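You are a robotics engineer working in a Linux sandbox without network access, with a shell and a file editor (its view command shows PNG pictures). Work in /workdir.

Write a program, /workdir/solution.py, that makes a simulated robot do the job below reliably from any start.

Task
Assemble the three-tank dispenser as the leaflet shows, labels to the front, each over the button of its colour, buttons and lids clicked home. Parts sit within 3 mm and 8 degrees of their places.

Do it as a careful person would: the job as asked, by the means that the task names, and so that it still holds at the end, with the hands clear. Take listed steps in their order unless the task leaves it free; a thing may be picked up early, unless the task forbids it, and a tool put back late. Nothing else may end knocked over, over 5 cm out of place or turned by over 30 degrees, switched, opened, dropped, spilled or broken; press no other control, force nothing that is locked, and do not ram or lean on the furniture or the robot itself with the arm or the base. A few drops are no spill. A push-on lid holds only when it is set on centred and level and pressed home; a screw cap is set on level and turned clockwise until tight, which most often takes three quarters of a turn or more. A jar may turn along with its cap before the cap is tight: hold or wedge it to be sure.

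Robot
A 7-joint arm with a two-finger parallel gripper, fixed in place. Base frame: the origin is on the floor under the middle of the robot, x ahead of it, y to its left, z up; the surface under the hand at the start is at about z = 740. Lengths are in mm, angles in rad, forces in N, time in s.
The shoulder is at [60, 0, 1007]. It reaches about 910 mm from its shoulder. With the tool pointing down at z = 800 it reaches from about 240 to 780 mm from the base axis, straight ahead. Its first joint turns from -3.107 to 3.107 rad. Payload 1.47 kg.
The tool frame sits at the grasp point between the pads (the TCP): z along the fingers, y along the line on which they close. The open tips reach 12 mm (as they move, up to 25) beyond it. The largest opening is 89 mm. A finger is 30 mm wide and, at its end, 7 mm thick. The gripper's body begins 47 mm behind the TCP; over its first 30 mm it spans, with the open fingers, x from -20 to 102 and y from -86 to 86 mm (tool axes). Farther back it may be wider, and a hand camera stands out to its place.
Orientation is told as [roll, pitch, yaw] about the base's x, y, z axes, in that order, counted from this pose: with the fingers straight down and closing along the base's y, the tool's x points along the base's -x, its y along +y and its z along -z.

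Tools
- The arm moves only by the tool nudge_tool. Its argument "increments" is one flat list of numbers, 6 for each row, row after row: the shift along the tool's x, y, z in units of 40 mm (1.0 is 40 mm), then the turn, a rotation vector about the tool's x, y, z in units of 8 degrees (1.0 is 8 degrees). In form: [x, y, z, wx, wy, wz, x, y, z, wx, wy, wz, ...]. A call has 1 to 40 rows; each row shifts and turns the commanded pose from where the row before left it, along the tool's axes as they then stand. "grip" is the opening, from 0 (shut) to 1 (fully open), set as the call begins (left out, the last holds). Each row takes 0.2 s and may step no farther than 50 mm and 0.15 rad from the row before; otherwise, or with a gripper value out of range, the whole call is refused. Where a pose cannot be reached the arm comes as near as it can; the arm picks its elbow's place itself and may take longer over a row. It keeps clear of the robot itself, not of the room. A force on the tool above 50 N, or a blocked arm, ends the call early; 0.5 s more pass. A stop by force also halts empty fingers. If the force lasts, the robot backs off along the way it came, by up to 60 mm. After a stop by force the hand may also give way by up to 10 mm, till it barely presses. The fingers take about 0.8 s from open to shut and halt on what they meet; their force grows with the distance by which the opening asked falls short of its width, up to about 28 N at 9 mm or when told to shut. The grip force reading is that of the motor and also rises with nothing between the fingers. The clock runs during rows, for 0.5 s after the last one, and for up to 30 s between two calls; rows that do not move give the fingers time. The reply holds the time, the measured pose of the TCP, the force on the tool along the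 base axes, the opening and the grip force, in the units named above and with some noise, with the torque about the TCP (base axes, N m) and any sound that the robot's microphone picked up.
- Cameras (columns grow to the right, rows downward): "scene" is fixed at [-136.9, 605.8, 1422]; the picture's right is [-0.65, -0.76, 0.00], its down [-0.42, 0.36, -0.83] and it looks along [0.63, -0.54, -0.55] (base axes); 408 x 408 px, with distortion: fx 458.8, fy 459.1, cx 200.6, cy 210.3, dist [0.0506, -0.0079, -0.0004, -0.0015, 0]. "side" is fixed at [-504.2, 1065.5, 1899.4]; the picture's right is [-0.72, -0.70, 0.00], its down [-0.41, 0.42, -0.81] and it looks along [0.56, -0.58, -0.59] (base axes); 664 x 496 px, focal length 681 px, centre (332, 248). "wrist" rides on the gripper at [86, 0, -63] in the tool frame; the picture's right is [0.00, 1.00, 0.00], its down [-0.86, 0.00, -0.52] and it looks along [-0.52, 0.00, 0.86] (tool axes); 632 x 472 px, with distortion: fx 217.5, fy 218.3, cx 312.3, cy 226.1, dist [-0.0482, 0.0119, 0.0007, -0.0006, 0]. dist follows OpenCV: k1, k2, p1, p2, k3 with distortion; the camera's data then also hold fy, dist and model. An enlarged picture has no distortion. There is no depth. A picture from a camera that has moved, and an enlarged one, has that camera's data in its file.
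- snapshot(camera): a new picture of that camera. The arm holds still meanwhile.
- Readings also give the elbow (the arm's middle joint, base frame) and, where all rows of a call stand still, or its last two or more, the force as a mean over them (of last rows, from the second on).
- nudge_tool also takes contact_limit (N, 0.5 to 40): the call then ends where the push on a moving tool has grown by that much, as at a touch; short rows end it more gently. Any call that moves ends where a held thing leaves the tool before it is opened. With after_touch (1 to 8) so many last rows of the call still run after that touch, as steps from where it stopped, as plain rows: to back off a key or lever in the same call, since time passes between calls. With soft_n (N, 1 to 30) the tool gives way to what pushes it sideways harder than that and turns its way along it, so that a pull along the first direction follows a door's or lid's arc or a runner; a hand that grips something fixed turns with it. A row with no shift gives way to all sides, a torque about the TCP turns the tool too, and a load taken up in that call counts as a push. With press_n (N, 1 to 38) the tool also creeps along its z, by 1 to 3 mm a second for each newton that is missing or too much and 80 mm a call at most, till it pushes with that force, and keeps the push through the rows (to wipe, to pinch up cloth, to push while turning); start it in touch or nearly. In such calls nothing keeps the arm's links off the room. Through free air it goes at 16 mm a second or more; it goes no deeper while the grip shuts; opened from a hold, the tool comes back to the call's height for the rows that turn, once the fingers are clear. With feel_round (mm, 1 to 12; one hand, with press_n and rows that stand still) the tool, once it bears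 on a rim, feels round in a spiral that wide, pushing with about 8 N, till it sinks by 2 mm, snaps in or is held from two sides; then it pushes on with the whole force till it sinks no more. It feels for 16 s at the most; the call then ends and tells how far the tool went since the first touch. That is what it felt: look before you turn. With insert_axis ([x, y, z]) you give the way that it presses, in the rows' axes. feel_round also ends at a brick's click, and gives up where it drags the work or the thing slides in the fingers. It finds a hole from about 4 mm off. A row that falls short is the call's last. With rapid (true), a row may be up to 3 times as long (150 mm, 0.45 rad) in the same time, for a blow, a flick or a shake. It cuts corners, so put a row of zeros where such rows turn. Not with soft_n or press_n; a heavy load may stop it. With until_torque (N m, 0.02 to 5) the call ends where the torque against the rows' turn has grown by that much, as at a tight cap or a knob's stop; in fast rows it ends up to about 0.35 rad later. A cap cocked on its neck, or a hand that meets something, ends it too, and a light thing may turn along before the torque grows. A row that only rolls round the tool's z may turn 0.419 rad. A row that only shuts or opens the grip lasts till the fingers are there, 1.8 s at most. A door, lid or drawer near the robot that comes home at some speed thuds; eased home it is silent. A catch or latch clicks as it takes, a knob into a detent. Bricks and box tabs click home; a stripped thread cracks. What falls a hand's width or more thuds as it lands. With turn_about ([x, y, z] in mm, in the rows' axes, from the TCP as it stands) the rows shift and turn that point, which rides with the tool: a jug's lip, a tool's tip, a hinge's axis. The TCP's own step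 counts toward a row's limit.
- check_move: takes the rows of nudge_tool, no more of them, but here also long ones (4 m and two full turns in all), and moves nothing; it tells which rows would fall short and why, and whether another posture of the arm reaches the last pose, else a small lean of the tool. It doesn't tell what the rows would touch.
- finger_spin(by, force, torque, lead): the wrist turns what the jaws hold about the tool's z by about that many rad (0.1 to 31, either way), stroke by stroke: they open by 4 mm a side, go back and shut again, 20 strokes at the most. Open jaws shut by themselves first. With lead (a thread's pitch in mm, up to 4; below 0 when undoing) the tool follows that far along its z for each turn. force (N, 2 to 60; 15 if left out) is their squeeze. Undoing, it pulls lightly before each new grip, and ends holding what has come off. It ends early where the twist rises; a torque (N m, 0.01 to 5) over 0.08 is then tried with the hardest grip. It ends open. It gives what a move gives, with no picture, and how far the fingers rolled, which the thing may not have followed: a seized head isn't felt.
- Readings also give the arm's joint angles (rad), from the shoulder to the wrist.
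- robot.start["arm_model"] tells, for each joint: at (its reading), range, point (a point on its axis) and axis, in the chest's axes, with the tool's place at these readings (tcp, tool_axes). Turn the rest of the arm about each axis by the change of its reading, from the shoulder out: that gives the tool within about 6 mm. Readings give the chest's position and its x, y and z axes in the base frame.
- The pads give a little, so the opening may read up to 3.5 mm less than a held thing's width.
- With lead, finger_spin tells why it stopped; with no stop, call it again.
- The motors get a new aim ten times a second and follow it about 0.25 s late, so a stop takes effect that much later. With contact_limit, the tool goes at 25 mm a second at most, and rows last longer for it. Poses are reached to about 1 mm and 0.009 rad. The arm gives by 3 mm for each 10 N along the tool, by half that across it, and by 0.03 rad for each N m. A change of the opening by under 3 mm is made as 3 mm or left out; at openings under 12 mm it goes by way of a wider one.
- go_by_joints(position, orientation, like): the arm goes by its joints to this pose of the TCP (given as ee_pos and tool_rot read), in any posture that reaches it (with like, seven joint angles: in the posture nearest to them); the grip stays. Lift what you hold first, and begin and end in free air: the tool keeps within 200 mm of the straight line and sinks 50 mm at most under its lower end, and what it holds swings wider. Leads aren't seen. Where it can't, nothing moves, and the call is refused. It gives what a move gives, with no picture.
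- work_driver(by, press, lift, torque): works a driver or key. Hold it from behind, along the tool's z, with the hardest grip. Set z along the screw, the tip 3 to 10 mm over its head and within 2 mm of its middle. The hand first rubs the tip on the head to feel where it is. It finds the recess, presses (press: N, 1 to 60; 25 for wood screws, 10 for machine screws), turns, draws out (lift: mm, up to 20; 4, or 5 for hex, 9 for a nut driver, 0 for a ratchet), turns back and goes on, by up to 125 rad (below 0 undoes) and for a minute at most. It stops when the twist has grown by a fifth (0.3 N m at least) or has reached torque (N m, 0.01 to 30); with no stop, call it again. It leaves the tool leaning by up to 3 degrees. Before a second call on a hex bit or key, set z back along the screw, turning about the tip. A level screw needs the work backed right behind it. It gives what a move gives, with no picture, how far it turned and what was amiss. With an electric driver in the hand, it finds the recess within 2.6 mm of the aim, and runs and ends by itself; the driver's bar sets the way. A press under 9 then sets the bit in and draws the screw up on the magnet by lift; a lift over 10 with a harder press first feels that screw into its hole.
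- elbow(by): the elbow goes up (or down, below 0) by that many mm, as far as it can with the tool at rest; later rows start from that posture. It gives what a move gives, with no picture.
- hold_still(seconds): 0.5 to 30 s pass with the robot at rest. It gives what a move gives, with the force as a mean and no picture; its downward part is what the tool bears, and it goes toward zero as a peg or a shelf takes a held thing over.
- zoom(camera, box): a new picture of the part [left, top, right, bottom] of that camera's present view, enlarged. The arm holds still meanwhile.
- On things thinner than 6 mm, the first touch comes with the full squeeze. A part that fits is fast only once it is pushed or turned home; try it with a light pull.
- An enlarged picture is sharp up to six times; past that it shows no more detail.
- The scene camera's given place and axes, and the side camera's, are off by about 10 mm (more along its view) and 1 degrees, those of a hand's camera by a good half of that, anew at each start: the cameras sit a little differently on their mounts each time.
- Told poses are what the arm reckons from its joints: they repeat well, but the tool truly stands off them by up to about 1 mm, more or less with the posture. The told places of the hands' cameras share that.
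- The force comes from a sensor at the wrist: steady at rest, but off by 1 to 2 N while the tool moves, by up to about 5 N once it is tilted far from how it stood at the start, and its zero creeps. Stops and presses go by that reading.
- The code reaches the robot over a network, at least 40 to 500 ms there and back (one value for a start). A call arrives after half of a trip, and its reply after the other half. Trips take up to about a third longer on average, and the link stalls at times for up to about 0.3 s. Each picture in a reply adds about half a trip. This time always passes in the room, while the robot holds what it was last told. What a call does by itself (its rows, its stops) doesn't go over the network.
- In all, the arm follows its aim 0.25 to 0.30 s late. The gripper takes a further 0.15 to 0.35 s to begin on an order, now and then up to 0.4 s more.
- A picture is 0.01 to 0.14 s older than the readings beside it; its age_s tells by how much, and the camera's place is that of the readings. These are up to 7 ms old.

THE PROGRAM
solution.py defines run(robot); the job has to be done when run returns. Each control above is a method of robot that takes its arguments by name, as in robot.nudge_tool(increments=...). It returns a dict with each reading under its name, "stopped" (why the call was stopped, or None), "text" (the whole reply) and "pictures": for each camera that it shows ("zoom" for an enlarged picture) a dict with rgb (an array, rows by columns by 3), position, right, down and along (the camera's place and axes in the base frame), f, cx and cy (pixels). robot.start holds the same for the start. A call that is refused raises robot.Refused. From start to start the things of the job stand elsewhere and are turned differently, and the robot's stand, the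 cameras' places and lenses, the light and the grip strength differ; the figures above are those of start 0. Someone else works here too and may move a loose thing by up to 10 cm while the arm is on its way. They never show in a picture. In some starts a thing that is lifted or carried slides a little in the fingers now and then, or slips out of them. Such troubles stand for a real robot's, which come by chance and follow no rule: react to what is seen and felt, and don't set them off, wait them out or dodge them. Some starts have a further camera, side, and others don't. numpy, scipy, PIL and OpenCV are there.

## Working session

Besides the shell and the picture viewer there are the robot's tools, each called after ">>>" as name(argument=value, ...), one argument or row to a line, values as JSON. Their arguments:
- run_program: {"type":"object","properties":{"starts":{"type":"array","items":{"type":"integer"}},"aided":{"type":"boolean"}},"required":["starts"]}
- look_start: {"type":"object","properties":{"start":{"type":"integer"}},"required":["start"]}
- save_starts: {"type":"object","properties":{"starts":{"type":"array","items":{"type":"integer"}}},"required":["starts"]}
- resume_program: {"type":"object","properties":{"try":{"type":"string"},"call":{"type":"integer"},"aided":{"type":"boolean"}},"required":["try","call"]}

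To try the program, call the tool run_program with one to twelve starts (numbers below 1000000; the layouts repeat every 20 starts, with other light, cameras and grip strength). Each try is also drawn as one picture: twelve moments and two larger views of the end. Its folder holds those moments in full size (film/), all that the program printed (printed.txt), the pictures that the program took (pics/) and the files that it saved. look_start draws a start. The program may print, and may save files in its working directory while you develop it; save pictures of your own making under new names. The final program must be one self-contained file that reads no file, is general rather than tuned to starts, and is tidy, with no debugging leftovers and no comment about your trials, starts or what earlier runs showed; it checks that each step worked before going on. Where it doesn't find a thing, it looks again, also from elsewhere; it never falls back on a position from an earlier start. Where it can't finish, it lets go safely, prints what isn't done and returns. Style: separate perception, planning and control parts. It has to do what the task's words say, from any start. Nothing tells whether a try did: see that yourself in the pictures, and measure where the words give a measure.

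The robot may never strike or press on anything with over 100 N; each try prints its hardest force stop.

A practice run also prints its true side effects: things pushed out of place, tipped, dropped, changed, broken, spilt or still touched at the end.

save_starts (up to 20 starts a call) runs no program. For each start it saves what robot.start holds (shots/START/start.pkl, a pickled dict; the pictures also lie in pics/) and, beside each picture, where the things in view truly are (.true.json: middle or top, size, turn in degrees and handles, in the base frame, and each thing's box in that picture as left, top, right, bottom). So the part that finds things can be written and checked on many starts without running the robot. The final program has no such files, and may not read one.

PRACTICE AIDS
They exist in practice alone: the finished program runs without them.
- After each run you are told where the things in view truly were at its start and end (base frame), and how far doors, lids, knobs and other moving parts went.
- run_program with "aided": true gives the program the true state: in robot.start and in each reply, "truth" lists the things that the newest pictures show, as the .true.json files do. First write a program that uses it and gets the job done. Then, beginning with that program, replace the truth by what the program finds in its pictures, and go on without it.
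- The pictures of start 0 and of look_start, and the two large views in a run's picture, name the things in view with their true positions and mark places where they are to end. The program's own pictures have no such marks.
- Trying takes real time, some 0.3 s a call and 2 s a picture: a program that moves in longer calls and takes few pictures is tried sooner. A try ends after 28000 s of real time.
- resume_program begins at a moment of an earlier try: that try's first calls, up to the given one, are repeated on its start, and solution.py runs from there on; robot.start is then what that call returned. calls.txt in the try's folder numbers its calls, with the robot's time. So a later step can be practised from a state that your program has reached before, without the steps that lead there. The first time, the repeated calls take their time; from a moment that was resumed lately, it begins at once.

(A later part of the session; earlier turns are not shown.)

```bash
cd /workdir && grep '>>' runs/016_start0/log.txt | cut -c1-600; grep -m2 'out of reach' runs/016_start0/log.txt | cut -c200-600; grep -m3 '^#[234] ' runs/016_start0/log.txt | cut -c1-150
```

```text
>> reset [ 450.    0. 1090.] err 1.0 0.3 J [ 0.01 -0.29 -0.01  1.98 -0.    1.45 -1.57]
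>> yaw -45 tilt 0 [ 450.    0. 1090.] err 0.6 0.3 J [ 0.12 -0.3  -0.1   1.99 -0.03  1.45 -2.33]
>> yaw -20 tilt 0 [ 450.    0. 1090.] err 0.5 0.3 J [ 0.18 -0.3  -0.15  1.99 -0.04  1.45 -2.75]
>> yaw -10 tilt 0 [ 450.    0. 1090.] err 0.5 0.2 J [ 0.2  -0.3  -0.17  1.99 -0.05  1.45 -2.92]
>> yaw 0 tilt 0 [ 450.    0. 1090.] err 1.0 0.2 J [ 0.35 -0.31 -0.29  1.99 -0.09  1.45 -3.06]
>> yaw 10 tilt 0 [ 450.    0. 1090.] err 0.4 0.1 J [ 0.91 -0.42 -0.72  1.98 -0.27  1.49 -3.06]
>> yaw 20 tilt 0 [ 450.    0. 1090.] err 0.5 0.2 J [ 1.25 -0.59 -0.91  1.97 -0.46  1.57 -3.06]
>> yaw 30 tilt 0 [ 450.    0. 1090.] err 0.1 0.2 J [ 1.49 -0.81 -0.97  1.94 -0.65  1.7  -3.06]
>> yaw 45 tilt 0 [ 450.    0. 1090.] err 0.5 0.2 J [ 1.83 -1.18 -0.9   1.89 -0.93  2.01 -3.06]
>> yaw 0 tilt 0 [ 450.    0. 1090.] err 0.8 0.4 J [ 1.7  -1.03 -0.95  1.91 -0.81  1.87 -2.37]
>> yaw -90 tilt 0 [ 450.    0. 1090.] err 0.4 0.2 J [ 1.41 -0.72 -0.96  1.95 -0.57  1.64 -1.03]
>> reset [ 450.  100. 1090.] err 0.3 0.2 J [ 0.26 -0.25 -0.    1.95 -0.    1.45 -1.32]
>> yaw -90 tilt 0 [450. 100. 930.] err 1.0 0.2 J [ 0.26 -0.18 -0.01  2.34 -0.01  0.98 -1.32]
>> yaw 0 tilt 0 [450. 100. 930.] err 0.6 0.2 J [ 0.39 -0.18 -0.13  2.34 -0.03  0.98 -2.87]
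>> yaw 0 tilt 0 [ 450. -135.  930.] err 0.7 0.2 J [ 1.01 -0.49 -1.23  2.28 -0.52  1.1  -3.06]
>> yaw 0 tilt 0 [ 380. -135.  930.] err 0.4 0.2 J [ 0.79 -0.79 -1.03  2.47 -0.7   1.24 -2.94]
>> yaw 0 tilt 0 [300. -55. 930.] err 0.9 0.3 J [ 0.62 -1.06 -0.71  2.76 -0.62  1.36 -2.77]
>> yaw 0 tilt 0 [270.   0. 930.] err 0.6 0.3 J [ 0.65 -1.14 -0.54  2.85 -0.5   1.39 -2.64]
>> yaw 0 tilt 0 [340.  25. 930.] err 0.9 0.2 J [ 0.81 -0.79 -0.65  2.68 -0.48  1.19 -2.62]
>> yaw 0 tilt 0 [600. 105. 980.] err 1.8 0.3 J [ 0.65  0.3  -0.53  1.66  0.16  1.22 -3.06]
>> yaw 0 tilt 0 [ 600. -135.  980.] err 0.9 0.3 J [-1.13  0.54  1.14  1.61 -0.5   1.32 -3.06]
>> yaw 0 tilt 0 [ 380. -135.  930.] err 1.4 0.2 J [-2.25  0.9   2.06  2.46 -0.8   1.32 -2.87]
>> yaw 0 tilt 0 [ 330. -320.  930.] err 1.4 0.2 J [-2.11  1.64  2.07  2.15 -1.34  2.02 -3.06]
>> yaw 30 tilt 0 [ 330. -320.  930.] err 1.9 27.8 J [-1.9   1.94  2.28  2.14 -1.54  2.35 -3.06]
>> yaw 90 tilt 0 [ 330. -320.  930.] err 1.8 87.8 J [-1.9   1.94  2.28  2.14 -1.54  2.35 -3.06]
>> yaw 0 tilt 0 [ 380. -135.  930.] err 266.7 87.7 J [-1.49  1.55  2.    1.49 -1.58  2.   -1.61]
>> yaw 0 tilt 0 [400. 250. 930.] err 667.0 87.5 J [-0.67  1.34  1.9   0.27 -1.83  1.88 -2.02]
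>> T stopped in row 11: the force on the tool passed its limit at 68 N (the readings are from after the stop); the commanded pose is now the measured one
>> yaw -90 tilt 0 [400. 250. 930.] err 675.5 42.1 J [-0.92  1.42  1.95  0.68 -1.77  1.84 -1.08]
>> yaw -175 tilt 0 [400. 250. 930.] err 32.5 4.3 J [-0.61  1.46  1.98  2.   -1.23  1.89  1.44]
>> other winding
>> yaw 100 tilt 0 [400. 250. 930.] err 33.8 4.4 J [-0.68  1.28  1.89  2.   -1.11  1.72  2.86]
>> yaw 30 tilt 0 [400. 250. 930.] err 33.7 4.2 J [-0.99 -0.27  1.5   2.1   0.34  1.12  3.02]
>> yaw 0 tilt 0 [450. 100. 930.] err 24.1 4.2 J [-1.32 -0.65  1.35  2.16  0.68  1.29  2.91]
>> yaw 0 tilt 0 [ 450. -135.  930.] err 14.2 4.2 J [-1.71 -0.42  1.29  2.21  0.43  1.15  2.54]
>> yaw 0 tilt 0 [ 350. -300.  930.] err 18.6 4.2 J [-1.87 -0.3   1.04  2.26  0.26  1.09  2.21]
>> yaw 0 tilt 0 [300. -55. 930.] err 26.2 4.1 J [-1.24 -1.13  0.83  2.63  0.7   1.53  2.32]
>> {'stopped': None, 'text': 'every row is in reach', 'every row is in reach': '', 'truth': [{'name': 'drip tray', 'centre': [389.0, 252.0, 752.0], 'size': [200.0, 120.0, 24.0], 'yaw': -90.0, 'tilt': 0, 'foot_top_z': [740.0, 764.0]}, {'name': 'valve', 'centre': [565.0, -281.0, 770.0], 'size': [36.0, 36.0, 60.0], 'yaw': -42.0, 'tilt': 0, 'foot_top_z': [740.0, 800.0]}, {'name': 'seal ring', 'centre': [609.0, 182.0, 744.0], 'size': [32.0, 32.0, 8.0], 'yaw': -131.0, 'tilt': 0, 'foot_top_z': [740.0, 748.0]}, {'name': 'green label tank', 'centre': [624.0, 259.0, 785.0], 'size': [50.0, 50.0, 90.0], '
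]  out of reach, approached as far as the arm can:row 2 (row 2: joint 7 at its end (1 is at the shoulder); short by 0.0 mm and 0.087 rad)
06]  out of reach, approached as far as the arm can:row 1 (row 1: joint 7 at its end (1 is at the shoulder); short by 0.0 mm and 0.087 rad)
#2 go_by posit=[450.0, 0.0, 1090.0] orien=[0.0, 0.0, -1.57] like=[0.0, -0.3, -0.0, 1.99, 0.0, 1.45, -1.57] -> 4.2 [450.9, -0.3, 1090.2] [-0.3, 0.1, -9
#3 nudge incre=[0.0, 0.0, 0.0, 0.0, 0.0, -45.0, 8] -> 6.7 [450.5, -0.3, 1090.2] [0.2, 0.1, -44.9] F [0.0, 0.2, -0.1] M [-0.04, -0.01, 0.0] gap 0.0 23.
#4 nudge incre=[0.0, 0.0, 0.0, 0.0, 0.0, -25.0, 5] -> 8.5 [450.4, -0.3, 1089.9] [0.2, 0.1, -20.2] F [0.0, 0.0, -0.3] M [-0.01, -0.01, 0.01] gap 0.0 22
```

```bash
cd /workdir && ls -la . src tools && wc -l src/*.py && cat src/00_head.py src/10_geometry.py src/20_shapes.py
```

```text
.:
total 120
drwxr-xr-x  9 agent agent  4096 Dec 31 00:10 .
drwxr-xr-x 22 root  root   4096 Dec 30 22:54 ..
drwxr-xr-x  2 agent agent  4096 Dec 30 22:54 pics
drwxr-xr-x 27 agent agent  4096 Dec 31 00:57 runs
drwxr-xr-x 22 agent agent  4096 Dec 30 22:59 shots
-rw-r--r--  1 agent agent 84599 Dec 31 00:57 solution.py
drwxr-xr-x  2 agent agent  4096 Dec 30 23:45 src
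drwxr-xr-x  3 agent agent  4096 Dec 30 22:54 start0
drwxr-xr-x  2 agent agent  4096 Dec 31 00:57 tools
drwxr-xr-x  2 agent agent  4096 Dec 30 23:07 view

src:
total 108
drwxr-xr-x 2 agent agent  4096 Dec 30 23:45 .
drwxr-xr-x 9 agent agent  4096 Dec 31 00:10 ..
-rw-r--r-- 1 agent agent   506 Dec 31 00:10 00_head.py
-rw-r--r-- 1 agent agent  4281 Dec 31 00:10 10_geometry.py
-rw-r--r-- 1 agent agent  4813 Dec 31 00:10 20_shapes.py
-rw-r--r-- 1 agent agent 13864 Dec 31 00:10 30_vision.py
-rw-r--r-- 1 agent agent 16056 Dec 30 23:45 40_scene.py
-rw-r--r-- 1 agent agent 17597 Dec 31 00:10 50_planning.py
-rw-r--r-- 1 agent agent  6230 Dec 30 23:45 60_control.py
-rw-r--r-- 1 agent agent  6585 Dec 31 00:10 65_worker.py
-rw-r--r-- 1 agent agent 10735 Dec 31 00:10 70_job.py

tools:
total 116
drwxr-xr-x 2 agent agent 4096 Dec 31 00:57 .
drwxr-xr-x 9 agent agent 4096 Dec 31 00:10 ..
-rwxr-xr-x 1 agent agent   96 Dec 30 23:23 build.sh
-rw-r--r-- 1 agent agent 1533 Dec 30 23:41 det.py
-rw-r--r-- 1 agent agent 5010 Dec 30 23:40 dev.py
-rw-r--r-- 1 agent agent 2530 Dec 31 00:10 devlog.py
-rw-r--r-- 1 agent agent 1339 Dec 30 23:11 g1.py
-rw-r--r-- 1 agent agent 3322 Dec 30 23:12 g2.py
-rw-r--r-- 1 agent agent 3229 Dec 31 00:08 g3.py
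-rw-r--r-- 1 agent agent 1717 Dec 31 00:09 g4.py
-rw-r--r-- 1 agent agent  665 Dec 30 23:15 h1.py
-rw-r--r-- 1 agent agent 2417 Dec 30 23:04 kin0.py
-rw-r--r-- 1 agent agent  677 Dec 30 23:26 lg.py
-rw-r--r-- 1 agent agent 2543 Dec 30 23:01 lib0.py
-rw-r--r-- 1 agent agent  943 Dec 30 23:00 m1.py
-rw-r--r-- 1 agent agent  598 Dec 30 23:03 mont.py
-rw-r--r-- 1 agent agent  256 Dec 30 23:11 mount0.npy
-rw-r--r-- 1 agent agent  256 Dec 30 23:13 mount1.npy
-rw-r--r-- 1 agent agent  256 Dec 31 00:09 mount2.npy
-rw-r--r-- 1 agent agent  968 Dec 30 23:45 plan.py
-rw-r--r-- 1 agent agent  708 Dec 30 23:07 pm.py
-rw-r--r-- 1 agent agent 3237 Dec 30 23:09 t1.py
-rw-r--r-- 1 agent agent  734 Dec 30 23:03 tt.py
-rw-r--r-- 1 agent agent  739 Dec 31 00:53 v1.py
-rw-r--r-- 1 agent agent  664 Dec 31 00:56 v2.py
-rw-r--r-- 1 agent agent 3622 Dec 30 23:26 x1.py
-rw-r--r-- 1 agent agent  539 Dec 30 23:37 x2.py
-rw-r--r-- 1 agent agent 1402 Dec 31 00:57 x3.py
   17 src/00_head.py
  123 src/10_geometry.py
   99 src/20_shapes.py
  287 src/30_vision.py
  326 src/40_scene.py
  329 src/50_planning.py
  142 src/60_control.py
  134 src/65_worker.py
  217 src/70_job.py
 1674 total
"""Assembles the three-tank dispenser: tray, buttons, valves, seal rings, tanks and lids.

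Parts of this file: geometry and shapes, perception, planning, control, and the job itself.
Lengths are in mm, angles in rad, forces in N. Poses are 4 x 4 matrices in the base frame.
"""
import copy
import functools
import itertools
from dataclasses import dataclass, field

import cv2
import numpy as np
from scipy import ndimage
from scipy.spatial import ConvexHull
from scipy.spatial.transform import Rotation


# ======================================================================================
# Geometry
# ======================================================================================

UP = np.array([0.0, 0.0, 1.0])
FINGERS_DOWN = np.diag([-1.0, 1.0, -1.0, 1.0])
deg = np.radians


def shift(x=0.0, y=0.0, z=0.0):
    pose = np.eye(4)
    pose[:3, 3] = x, y, z
    return pose


def turn(x=0.0, y=0.0, z=0.0):
    pose = np.eye(4)
    pose[:3, :3] = Rotation.from_rotvec([x, y, z]).as_matrix()
    return pose


def twist(six):
    return shift(*six[:3]) @ turn(*six[3:])


def untwist(pose):
    return np.r_[pose[:3, 3], Rotation.from_matrix(pose[:3, :3]).as_rotvec()]


def inverse(pose):
    back = np.eye(4)
    back[:3, :3] = pose[:3, :3].T
    back[:3, 3] = -pose[:3, :3].T @ pose[:3, 3]
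    return back


def apply(pose, points):
    return np.asarray(points, float) @ pose[:3, :3].T + pose[:3, 3]


def adjoint(pose):
    """Carries a small twist from the pose's own axes into its parent's."""
    rot = pose[:3, :3]
    return np.block([[rot, np.cross(pose[:3, 3], rot.T).T], [np.zeros((3, 3)), rot]])


def heading(pose, axis=0):
    return float(np.arctan2(pose[1, axis], pose[0, axis]))


def lean(pose):
    return float(np.arccos(np.clip(pose[2, 2], -1, 1)))


def wrap(angle, period=2 * np.pi):
    return (angle + period / 2) % period - period / 2


def apart(a, b):
    return float(np.linalg.norm(a[:3, 3] - b[:3, 3]))


def between(a, b, part):
    """The pose that lies this part of the way from a to b."""
    pose = a @ turn(*untwist(inverse(a) @ b)[3:] * part)
    pose[:3, 3] = a[:3, 3] + part * (b[:3, 3] - a[:3, 3])
    return pose


def hand_pose(point, yaw, tilt=0.0):
    """Fingers down, the camera behind them as seen along yaw; tilt swings the tips toward it."""
    return shift(*point) @ turn(z=yaw) @ turn(y=tilt) @ FINGERS_DOWN


class Piece:
    """A convex piece of a shape: the hull of some points, grown by a radius.

    A flat piece is only an outline on a face; a solid one also hides what lies behind it.
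    """

    def __init__(self, points, radius=0.0, drawn=True):
        self.points, self.radius, self.drawn = np.asarray(points, float), radius, drawn
        self.solid = np.linalg.matrix_rank(self.points - self.points[0], 1e-6) == 3
        if self.solid:
            planes = ConvexHull(self.points).equations
            self.planes = planes[np.unique(planes.round(4), axis=0, return_index=True)[1]]
            self.planes[:, 3] -= radius

    def depth(self, points):
        """About the distance of points from the piece; negative inside."""
        return (points @ self.planes[:, :3].T + self.planes[:, 3]).max(-1)

    def hides(self, eye, points, skin=0.35):
        """Tells which points the piece, less a thin skin, hides from the eye."""
        start = self.planes[:, :3] @ eye + self.planes[:, 3] + skin
        slope = (points - eye) @ self.planes[:, :3].T
        slope[np.abs(slope) < 1e-9] = 1e-9
        cut = -start / slope
        enter = np.where(slope < 0, cut, 0.0).max(1).clip(0)
        return enter < np.where(slope > 0, cut, 1.0).min(1).clip(None, 1)


def box(xs, ys, zs, radius=0.0, **more):
    spans = [sorted({min(s) + radius, max(s) - radius}) for s in (xs, ys, zs)]
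    return Piece(list(itertools.product(*spans)), radius, **more)


def lathe(profile, at=(0, 0, 0), axis=2, sides=32, **more):
    """A round piece from (radius, height) pairs, about the z axis or the x axis."""
    angle = np.arange(sides) * 2 * np.pi / sides
    points = np.array([(r * np.cos(a), r * np.sin(a), h) for r, h in profile for a in angle])
    return Piece(np.roll(points, 1 if axis == 0 else 0, 1) + at, **more)


def slab(half_x, half_y, corner, heights, foot=0.0):
    """An upright prism on a rectangle with rounded corners, with a foot that tapers below it."""
    angle = (np.arange(4)[:, None] + np.linspace(0, 1, 5)).ravel() * np.pi / 2
    signs = np.repeat([(1, 1), (-1, 1), (-1, -1), (1, -1)], 5, 0)
    centres, rays = signs * (half_x - corner, half_y - corner), np.c_[np.cos(angle), np.sin(angle)]
    levels = [(corner, z) for z in heights] + ([(corner - foot, heights[0] - foot)] if foot else [])
    return Piece([(x, y, z) for radius, z in levels for x, y in centres + radius * rays])


# ======================================================================================
# Shapes of the hand, the housing and the parts
# ======================================================================================

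FULL_GAP = 88.8


def finger_reach(gap):
    """How far the finger tips stand beyond the TCP at this opening."""
    return float(np.sqrt(55.0 ** 2 - (gap / 2 - 9) ** 2) - 30.0)


def mirrored(rows):
    return [(x * a, y * b, z) for x, y, z in rows for a in (-1, 1) for b in (-1, 1)]


HAND_BODY = [
    Piece(mirrored([(19, 42, -47), (22, 51, -58), (36, 26, -148), (16, 48, -140), (30, 30, -95)])),
    lathe([(40, -148), (42, -290)], sides=12),
    box((-9, 9), (-55, 55), (-174, -156)),
    box((-57, -30), (-17, 17), (-126, -84)),
    Piece([(x, y, z) for x, z in ((77, -84), (100, -68), (112, -86), (88, -103)) for y in (-24, 24)]),
    Piece([(x, y, z) for x, z in ((34, -133), (34, -119), (80, -88), (86, -99)) for y in (-8, 8)])]


# The tips and pads of the fully open fingers, as the camera sees them.
FINGER_TIPS = [box((-x, x), (side * inner, side * outer), (-25, tip))
               for x, inner, outer, tip in ((15, 46.4, 52.45, 10.9), (14, 44.15, 46.4, 10.0)) for side in (-1, 1)]


@functools.lru_cache(maxsize=None)
def _fingers(gap):
    tip, half = finger_reach(gap), gap / 2
    swing = np.arccos((half - 9) / 55.0) - deg(31.5)
    knuckle = (35 + 55 * np.cos(swing), -93 + 55 * np.sin(swing))
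    pad = [(15, 0, 0), (15, 5, 0), (8, 7, 0), (8, 14, 14), (15, 0, 38), (15, 7, 38), (8, 18, 42)]
    link = [(15, half + 2, tip - 38), (9, half + 19, tip - 42), (15, 14, -55), (7, *knuckle),
            (7, knuckle[0] - 3, knuckle[1] - 9), (7, 48, -98)]
    pieces = []
    for side in (-1, 1):
        pieces += [Piece([(a * x, side * (half + y), tip - z) for x, y, z in pad for a in (-1, 1)]),
                   Piece([(a * x, side * y, z) for x, y, z in link for a in (-1, 1)])]
    return pieces


def hand_shape(gap):
    """The fingers, the gripper, its camera and the wrist, in the tool's axes."""
    return _fingers(round(min(max(gap, 0), FULL_GAP))) + HAND_BODY


# The housing's axes: on the table under the middle hole, x to the back, y to the left.
BAY_Y = (80.0, 0.0, -80.0)
PLATE_TOP, SHELF_TOP, WALL_TOP = 5.0, 98.0, 148.0
COLLAR_FRONT, COLLAR_Z, WALL_FRONT = -36.0, 84.0, 26.5


def _housing():
    pieces = [box((-84.6, 45.4), (-140, 140), (0, PLATE_TOP)),
              box((-21.8, WALL_FRONT), (-122, 122), (70, SHELF_TOP)),
              box((-21.8, WALL_FRONT), (-122, 122), (SHELF_TOP, SHELF_TOP)),
              box((WALL_FRONT, 36), (-122, 122), (PLATE_TOP, WALL_TOP), 1.0)]
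    for side in (-1, 1):
        pieces += [box((-21.8, WALL_FRONT), (side * 112.3, side * 122), (PLATE_TOP, 70)),
                   box((-49.2, WALL_FRONT), (side * 101.3, side * 112), (PLATE_TOP, 12), 0.8)]
    for y in BAY_Y:
        pieces += [lathe([(12.3, SHELF_TOP)], (0, y, 0)),
                   lathe([(12.5, COLLAR_FRONT), (12.5, -21.8)], (0, y, COLLAR_Z), 0),
                   lathe([(12.5, COLLAR_FRONT)], (0, y, COLLAR_Z), 0),
                   lathe([(8.7, COLLAR_FRONT)], (0, y, COLLAR_Z), 0)]
    return pieces


HOUSING = _housing()

# The leaflet's axes: the middle of the sheet's lower edge, x to the back. It leans on a foot.
SHEET_WIDTH, SHEET_LENGTH = 423.0, 302.5
SHEET = shift(z=4.0) @ turn(y=deg(14.3))
SHEET_CORNERS = apply(SHEET, [(0, side * SHEET_WIDTH / 2, z) for side in (-1, 1) for z in (0, SHEET_LENGTH)])
LEAFLET = [Piece(SHEET_CORNERS),
           Piece([*SHEET_CORNERS, *SHEET_CORNERS + (8, 0, 0),
                  *box((0, 108), (-SHEET_WIDTH / 2, SHEET_WIDTH / 2), (0, 5)).points], drawn=False)]

LABEL = box((-25.1, -25.1), (-20.2, 20.2), (29.5, 62.3))

# A part's axes: under its middle as it stands in the dispenser, x to the back.
SHAPES = {
    "tray": [slab(45, 100, 9, (4.3, 16), foot=4.3), box((-75, -43.5), (-7, 7), (0, 24), 2.8),
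             slab(42.3, 97.3, 6.3, (16,))],
    "button": [box((-10, 10), (-13, 13), (0, 26), 4.0),
               lathe([(7, 10), (7, 20.5), (5.5, 22)], (0, 0, 13), 0)],
    "valve": [lathe([(10.3, 0), (12, 1.7), (12, 30)]), lathe([(18, 29.8), (18, 41.1), (17.3, 41.8)]),
              lathe([(6, 41.8), (6, 58.6), (4.6, 60)]), lathe([(4.6, 60)])],
    "ring": [lathe([(16, 0), (16, 8)]), lathe([(16, 8)]), lathe([(6.3, 8)])],
    "tank": [slab(25, 25, 4.6, (2.5, 90), foot=2.5), slab(25, 25, 4.6, (90,)), LABEL],
    "lid": [box((-21.2, 21.2), (-21.2, 21.2), (0, 7)), box((-25.5, 25.5), (-25.5, 25.5), (6.8, 10.9), 1.2),
            lathe([(7.9, 10.9), (9, 21.7), (8.1, 25)]), lathe([(8.1, 25)])]}

# The turn about its upright axis that leaves a part's shape as it is.
SYMMETRY = {"tray": 2 * np.pi, "button": 2 * np.pi, "tank": 2 * np.pi, "lid": np.pi / 2, "valve": 0, "ring": 0}
```

```bash
cd /workdir && cat src/30_vision.py
```

```text
# ======================================================================================
# Perception: pictures, and fitting shapes to their edges
# ======================================================================================

CAMERA_IN_TOOL = np.array([[0.0, -0.85586, -0.51721, 86.2],
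                           [1.0, 0.0, 0.0, 0.0],
                           [0.0, -0.51721, 0.85586, -63.9],
                           [0.0, 0.0, 0.0, 1.0]])
POSE_NOISE = np.array([0.3, 0.3, 0.3, 0.0008, 0.0008, 0.0008])
ROUGH_NOISE = np.array([2.0, 2.0, 2.0, 0.003, 0.003, 0.003])
MOUNT_FREEDOM = np.array([6.0, 6.0, 10.0, 0.015, 0.015, 0.015])
TABLE_HEIGHT = 740.0


class View:
    """An undistorted picture with its camera. mount is the camera's offset from its told place."""

    def __init__(self, picture, mount=None, gap=None):
        self.f, self.centre = picture["f"], np.array([picture["cx"], picture["cy"]]) - 0.5
        self.told = np.eye(4)
        axes = np.stack([picture[k] for k in ("right", "down", "along")], 1)
        self.told[:3, :3] = Rotation.from_matrix(axes).as_matrix()
        self.told[:3, 3] = picture["position"]
        self.mount = np.eye(4) if mount is None else mount
        self.gap = gap
        self.rgb = np.ascontiguousarray(picture["rgb"][..., :3])
        self.size = np.array(self.rgb.shape[1::-1])
        self.valid = np.ones(self.rgb.shape[:2], np.uint8)
        if np.any(picture.get("dist", 0)):
            ideal = np.array([[self.f, 0, self.centre[0]], [0, self.f, self.centre[1]], [0, 0, 1]])
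            lens = ideal.copy()
            lens[1, 1] = picture.get("fy", self.f)
            maps = cv2.initUndistortRectifyMap(lens, np.array(picture["dist"], float), None, ideal,
                                               tuple(map(int, self.size)), cv2.CV_32FC1)
            self.rgb = cv2.remap(self.rgb, *maps, cv2.INTER_CUBIC)
            self.valid = cv2.remap(self.valid, *maps, cv2.INTER_NEAREST)
        if gap is not None:
            self.valid &= 1 - self.silhouette(hand_shape(gap), self.tool, grow=4.0)
        self._tones = None

    @property
    def camera(self):
        return self.told @ self.mount

    @property
    def tool(self):
        return self.told @ inverse(CAMERA_IN_TOOL)

    @property
    def tones(self):
        """Log brightness and two log colour ratios: shade changes only the first."""
        if self._tones is None:
            log = np.log(cv2.GaussianBlur(self.rgb.astype(np.float32), (0, 0), 0.9) + 12)
            ratios = np.dstack([log[..., 0] - log[..., 2],
                                log[..., 1] - (log[..., 0] + log[..., 2]) / 2])
            self._tones = np.dstack([log.mean(2), cv2.GaussianBlur(ratios, (0, 0), 0.7)])
        return self._tones

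    def with_hand(self):
        """The same view, without the hand masked out."""
        view = copy.copy(self)
        view.valid = np.ones_like(self.valid)
        return view

    def pixels(self, local):
        return self.f * local[..., :2] / np.maximum(local[..., 2:], 1.0) + self.centre

    def project(self, points):
        return self.pixels(apply(inverse(self.camera), points))

    def ground(self, pixels, height):
        """Where the rays through these pixels meet a level plane."""
        rays = np.c_[(np.asarray(pixels) - self.centre) / self.f, np.ones(len(pixels))]
        rays = rays @ self.camera[:3, :3].T
        eye = self.camera[:3, 3]
        return eye + rays * (height - eye[2]) / np.minimum(rays[:, 2:], -0.05)

    def sees(self, pixels):
        return sample(self.valid, pixels, cv2.INTER_NEAREST, cv2.BORDER_CONSTANT) > 0

    def silhouette(self, shape, pose, grow=0.0):
        mask = np.zeros(self.rgb.shape[:2], np.uint8)
        to_camera = inverse(self.camera) @ pose
        for piece in shape:
            local = apply(to_camera, piece.points)
            if piece.solid and local[:, 2].max() > 5:
                local[:, 2] = local[:, 2].clip(5)
                rim = (piece.radius + grow) / local[:, None, 2:] * self.f * OCTAGON
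                points = (self.pixels(local)[:, None] + rim).reshape(-1, 2).clip(-2e4, 2e4)
                hull = cv2.convexHull((points * 8).round().astype(np.int32))
                cv2.fillConvexPoly(mask, hull, 1, shift=3)
        return mask


OCTAGON = np.array([(np.cos(a), np.sin(a)) for a in np.arange(8) * np.pi / 4])


def sample(image, pixels, how=cv2.INTER_LINEAR, border=cv2.BORDER_REPLICATE):
    """Image values at an array of pixel places."""
    flat = np.asarray(pixels, np.float32).reshape(-1, 2)
    padded = np.zeros((len(flat) // 512 + 1, 512, 2), np.float32)
    padded.reshape(-1, 2)[:len(flat)] = flat.clip(-3e4, 3e4)
    values = cv2.remap(image, padded, None, how, borderMode=border)
    return values.reshape(-1, *image.shape[2:])[:len(flat)].reshape(
        *np.shape(pixels)[:-1], *image.shape[2:])


def hidden(view, points, blockers):
    """Tells which points (base frame) lie behind any of the placed shapes."""
    behind = np.zeros(len(points), bool)
    for shape, pose in blockers:
        back = inverse(pose)
        eye, local = apply(back, view.camera[:3, 3]), apply(back, points)
        for piece in shape:
            if piece.solid:
                behind |= piece.hides(eye, local)
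    return behind


def outline(view, shape, pose, blockers=(), spacing=6.0):
    """Visible points on the outlines of a shape's pieces, in the camera's axes, with normals."""
    to_camera = inverse(view.camera) @ pose
    points, normals, owners = [], [], []
    for index, piece in enumerate(shape):
        local = apply(to_camera, piece.points)
        if not piece.drawn or local[:, 2].min() < 15:
            continue
        flat = view.pixels(local)
        ring = cv2.convexHull(flat.astype(np.float32), returnPoints=False).ravel()
        ring = np.r_[ring, ring[0]]
        sides = np.diff(flat[ring], axis=0)
        ends = np.r_[0, np.cumsum(np.linalg.norm(sides, axis=1))]
        along = np.arange(spacing / 2, ends[-1], spacing)
        side = np.searchsorted(ends, along) - 1
        first, second = local[ring[side]], local[ring[side + 1]]
        part = ((along - ends[side]) / (ends[side + 1] - ends[side]))[:, None]
        part = part * first[:, 2:] / (part * first[:, 2:] + (1 - part) * second[:, 2:])
        out = np.cross(second, first)
        out /= np.linalg.norm(out, axis=1, keepdims=True)
        points.append(first + part * (second - first) + piece.radius * out)
        normals.append(out[:, :2] / np.linalg.norm(out[:, :2], axis=1, keepdims=True))
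        owners.append(np.full(len(side), index))
    if not points:
        return np.zeros((0, 3)), np.zeros((0, 2)), np.zeros(0, int)
    points, normals, owners = map(np.concatenate, (points, normals, owners))
    keep = view.sees(view.pixels(points))
    points, normals, owners = points[keep], normals[keep], owners[keep]
    placed = apply(view.camera, points)
    keep = ~hidden(view, placed, blockers)
    for index, piece in enumerate(shape):
        keep &= (owners == index) | ~hidden(view, placed, [([piece], pose)])
    return points[keep], normals[keep], owners[keep]


def edge_profiles(view, pixels, normals, reach):
    """Edge strength (0 to 1) at each whole-pixel step along the normals."""
    steps = np.arange(-reach - 1, reach + 2)[None, :, None, None]
    across = np.array([-2.0, 0.0, 2.0])[None, None, :, None]
    tangents = normals[:, ::-1] * (1, -1)
    places = pixels[:, None, None] + steps * normals[:, None, None] + across * tangents[:, None, None]
    tones = sample(view.tones, places).mean(2)
    slope = np.linalg.norm((tones[:, 2:] - tones[:, :-2]) * (1.0, 1.5, 1.5), axis=2)
    return slope / (slope + 0.08)


def match_edges(view, points, normals, width):
    """For each outline point, the offset (px) of the likeliest edge near it, and its strength."""
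    reach = int(2.5 * width) + 2
    strength = edge_profiles(view, view.pixels(points), normals, reach)
    middle = strength[:, 1:-1]
    peaks = (middle >= strength[:, :-2]) & (middle > strength[:, 2:])
    offsets = np.arange(1 - reach, reach)
    clear = (middle - 0.22).clip(0) * peaks
    best = np.argmax(clear * np.exp(-0.5 * (offsets / width) ** 2), 1)
    rows = np.arange(len(points))
    low, top, high = (strength[rows, best + k] for k in range(3))
    fine = (0.5 * (low - high) / np.minimum(low - 2 * top + high, -1e-6)).clip(-0.5, 0.5)
    return offsets[best] + fine, (clear[rows, best] / 0.4).clip(0, 1)


def pixel_slopes(view, points, normals):
    """How far outline points move along their normals for a twist in the camera's axes."""
    depth = points[:, 2:]
    slope = np.c_[normals, -(normals * points[:, :2]).sum(1, keepdims=True) / depth] * view.f / depth
    return np.c_[slope, np.cross(points, slope)]


def view_equations(view, shape, pose, blockers, width, noise):
    """Normal equations for the shape's twist in one camera's axes, and how well it fits there."""
    points, normals, _ = outline(view, shape, pose, blockers)
    if len(points) < 8:
        return np.zeros((6, 6)), np.zeros(6), 0, 0.0
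    width_px = max(width * view.f / np.median(points[:, 2]), 0.8)
    offset, strength = match_edges(view, points, normals, width_px)
    weight = strength * (1 - (offset / (2.5 * width_px + 0.5)) ** 2).clip(0) ** 2
    slopes = pixel_slopes(view, points, normals)
    scaled = slopes.T * weight / (1.0 + width_px) ** 2
    matrix, vector = scaled @ slopes, scaled @ offset
    damp = np.linalg.inv(np.eye(6) + matrix * noise ** 2)
    return damp @ matrix, damp @ vector, len(points), weight.sum()


@dataclass
class Fit:
    pose: np.ndarray
    match: float
    points: int
    spread: np.ndarray


def fit_shape(views, shape, guess, freedom, widths, blockers=(), axes=None, noise=POSE_NOISE,
              finger_views=()):
    """Moves a shape from its guessed pose until its outlines lie on the pictures' edges.

    freedom: how far it may be off along and about each of the axes (its own by default).
    widths: how far (mm) edges are looked for, round by round.
    finger_views: views of the open fingers. With them, the shared mount is corrected too.
    """
    calibrate = bool(finger_views)
    axes = guess if axes is None else axes
    offset = inverse(axes) @ guess
    frame, mount = axes.copy(), views[0].mount
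    prior = 1 / np.r_[freedom, MOUNT_FREEDOM if calibrate else np.full(6, 1e-7)].clip(1e-7) ** 2
    for width in widths:
        matrix = np.diag(prior)
        vector = -prior * np.r_[untwist(inverse(axes) @ frame), untwist(mount) * calibrate]
        count = agree = 0
        for view in views:
            m, v, n, good = view_equations(view, shape, frame @ offset, blockers, width, noise)
            chain = np.hstack([adjoint(inverse(view.camera) @ frame), -np.eye(6)])
            matrix += chain.T @ m @ chain
            vector += chain.T @ v
            count, agree = count + n, agree + good
        for view in finger_views:
            m, v, _, _ = view_equations(view, FINGER_TIPS, view.tool, (), 0.7 * width, POSE_NOISE)
            matrix[6:, 6:] += m
            vector[6:] -= v
        step = np.linalg.solve(matrix, vector)
        frame = frame @ twist(step[:6])
        if calibrate:
            mount[:] = mount @ twist(step[6:])
    spread = np.sqrt(np.diag(np.linalg.inv(matrix))[:6])
    return Fit(frame @ offset, agree / max(count, 1), count, spread)


def edge_scores(view, points, normals, step):
    """The mean edge strength under each of several sets of outline points."""
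    blur = max(0.5 * step * view.f / np.median(points[..., 2]), 0.7)
    tones = cv2.GaussianBlur(view.tones * np.float32((1.0, 1.5, 1.5)), (0, 0), blur)
    pixels = view.pixels(points)
    slope = sum(sample(cv2.Sobel(tones, -1, 1 - k, k), pixels) * normals[:, k:k + 1].astype(np.float32)
                for k in (0, 1))
    contrast = np.linalg.norm(slope, axis=-1) * np.hypot(blur, 1.2) * 0.3
    return (contrast / (contrast + 0.25) * view.sees(pixels)).mean(-1)


def search_shape(views, shape, guess, spans, step, yaws=(0.0,), blockers=()):
    """Tries a shape on a grid of places round its guessed pose; gives the pose that fits best."""
    steps = [np.arange(-(span // step), span // step + 1) * step for span in spans]
    offsets = np.array(list(itertools.product(*steps))) @ guess[:3, :3].T
    scores = np.zeros((len(yaws), len(offsets)))
    for (row, yaw), view in itertools.product(enumerate(yaws), views):
        points, normals, _ = outline(view, shape, guess @ turn(z=yaw), blockers)
        if len(points) >= 8:
            some = slice(None, None, len(points) // 200 + 1)
            moved = points[some] + (offsets @ view.camera[:3, :3])[:, None]
            scores[row] += edge_scores(view, moved, normals[some], step) * min(len(points), 200)
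    row, column = np.unravel_index(scores.argmax(), scores.shape)
    return shift(*offsets[column]) @ guess @ turn(z=yaws[row])


def find_mount(views, shape, guess):
    """Sets the shared mount roughly, so that views from several sides agree on a shape's place."""
    middle = np.concatenate([piece.points for piece in shape]).mean(0)
    rows = [np.c_[np.eye(3), np.zeros((3, 3))] / 8, [[0, 0, 0, 0, 0, 1 / 4]]]
    values = [np.zeros(3), [TABLE_HEIGHT / 4]]
    for view in views:
        pose = search_shape([view], shape, guess, (21, 21, 18), 3.0)
        fit = fit_shape([view], shape, pose, (4, 4, 4, 0.01, 0.01, 0.02), (3, 2, 1.5, 1), noise=0.0)
        weight = max(fit.match - 0.35, 0.01) * 2
        rows.append(weight * np.c_[-view.camera[:3, :3], np.eye(3)])
        values.append(weight * (apply(fit.pose, middle) - guess[:3, :3] @ middle))
    solution = np.linalg.lstsq(np.vstack(rows), np.concatenate(values), rcond=None)[0]
    views[0].mount[:] = views[0].mount @ shift(*solution[:3])
    return shift(*solution[3:] - guess[:3, 3]) @ guess
```

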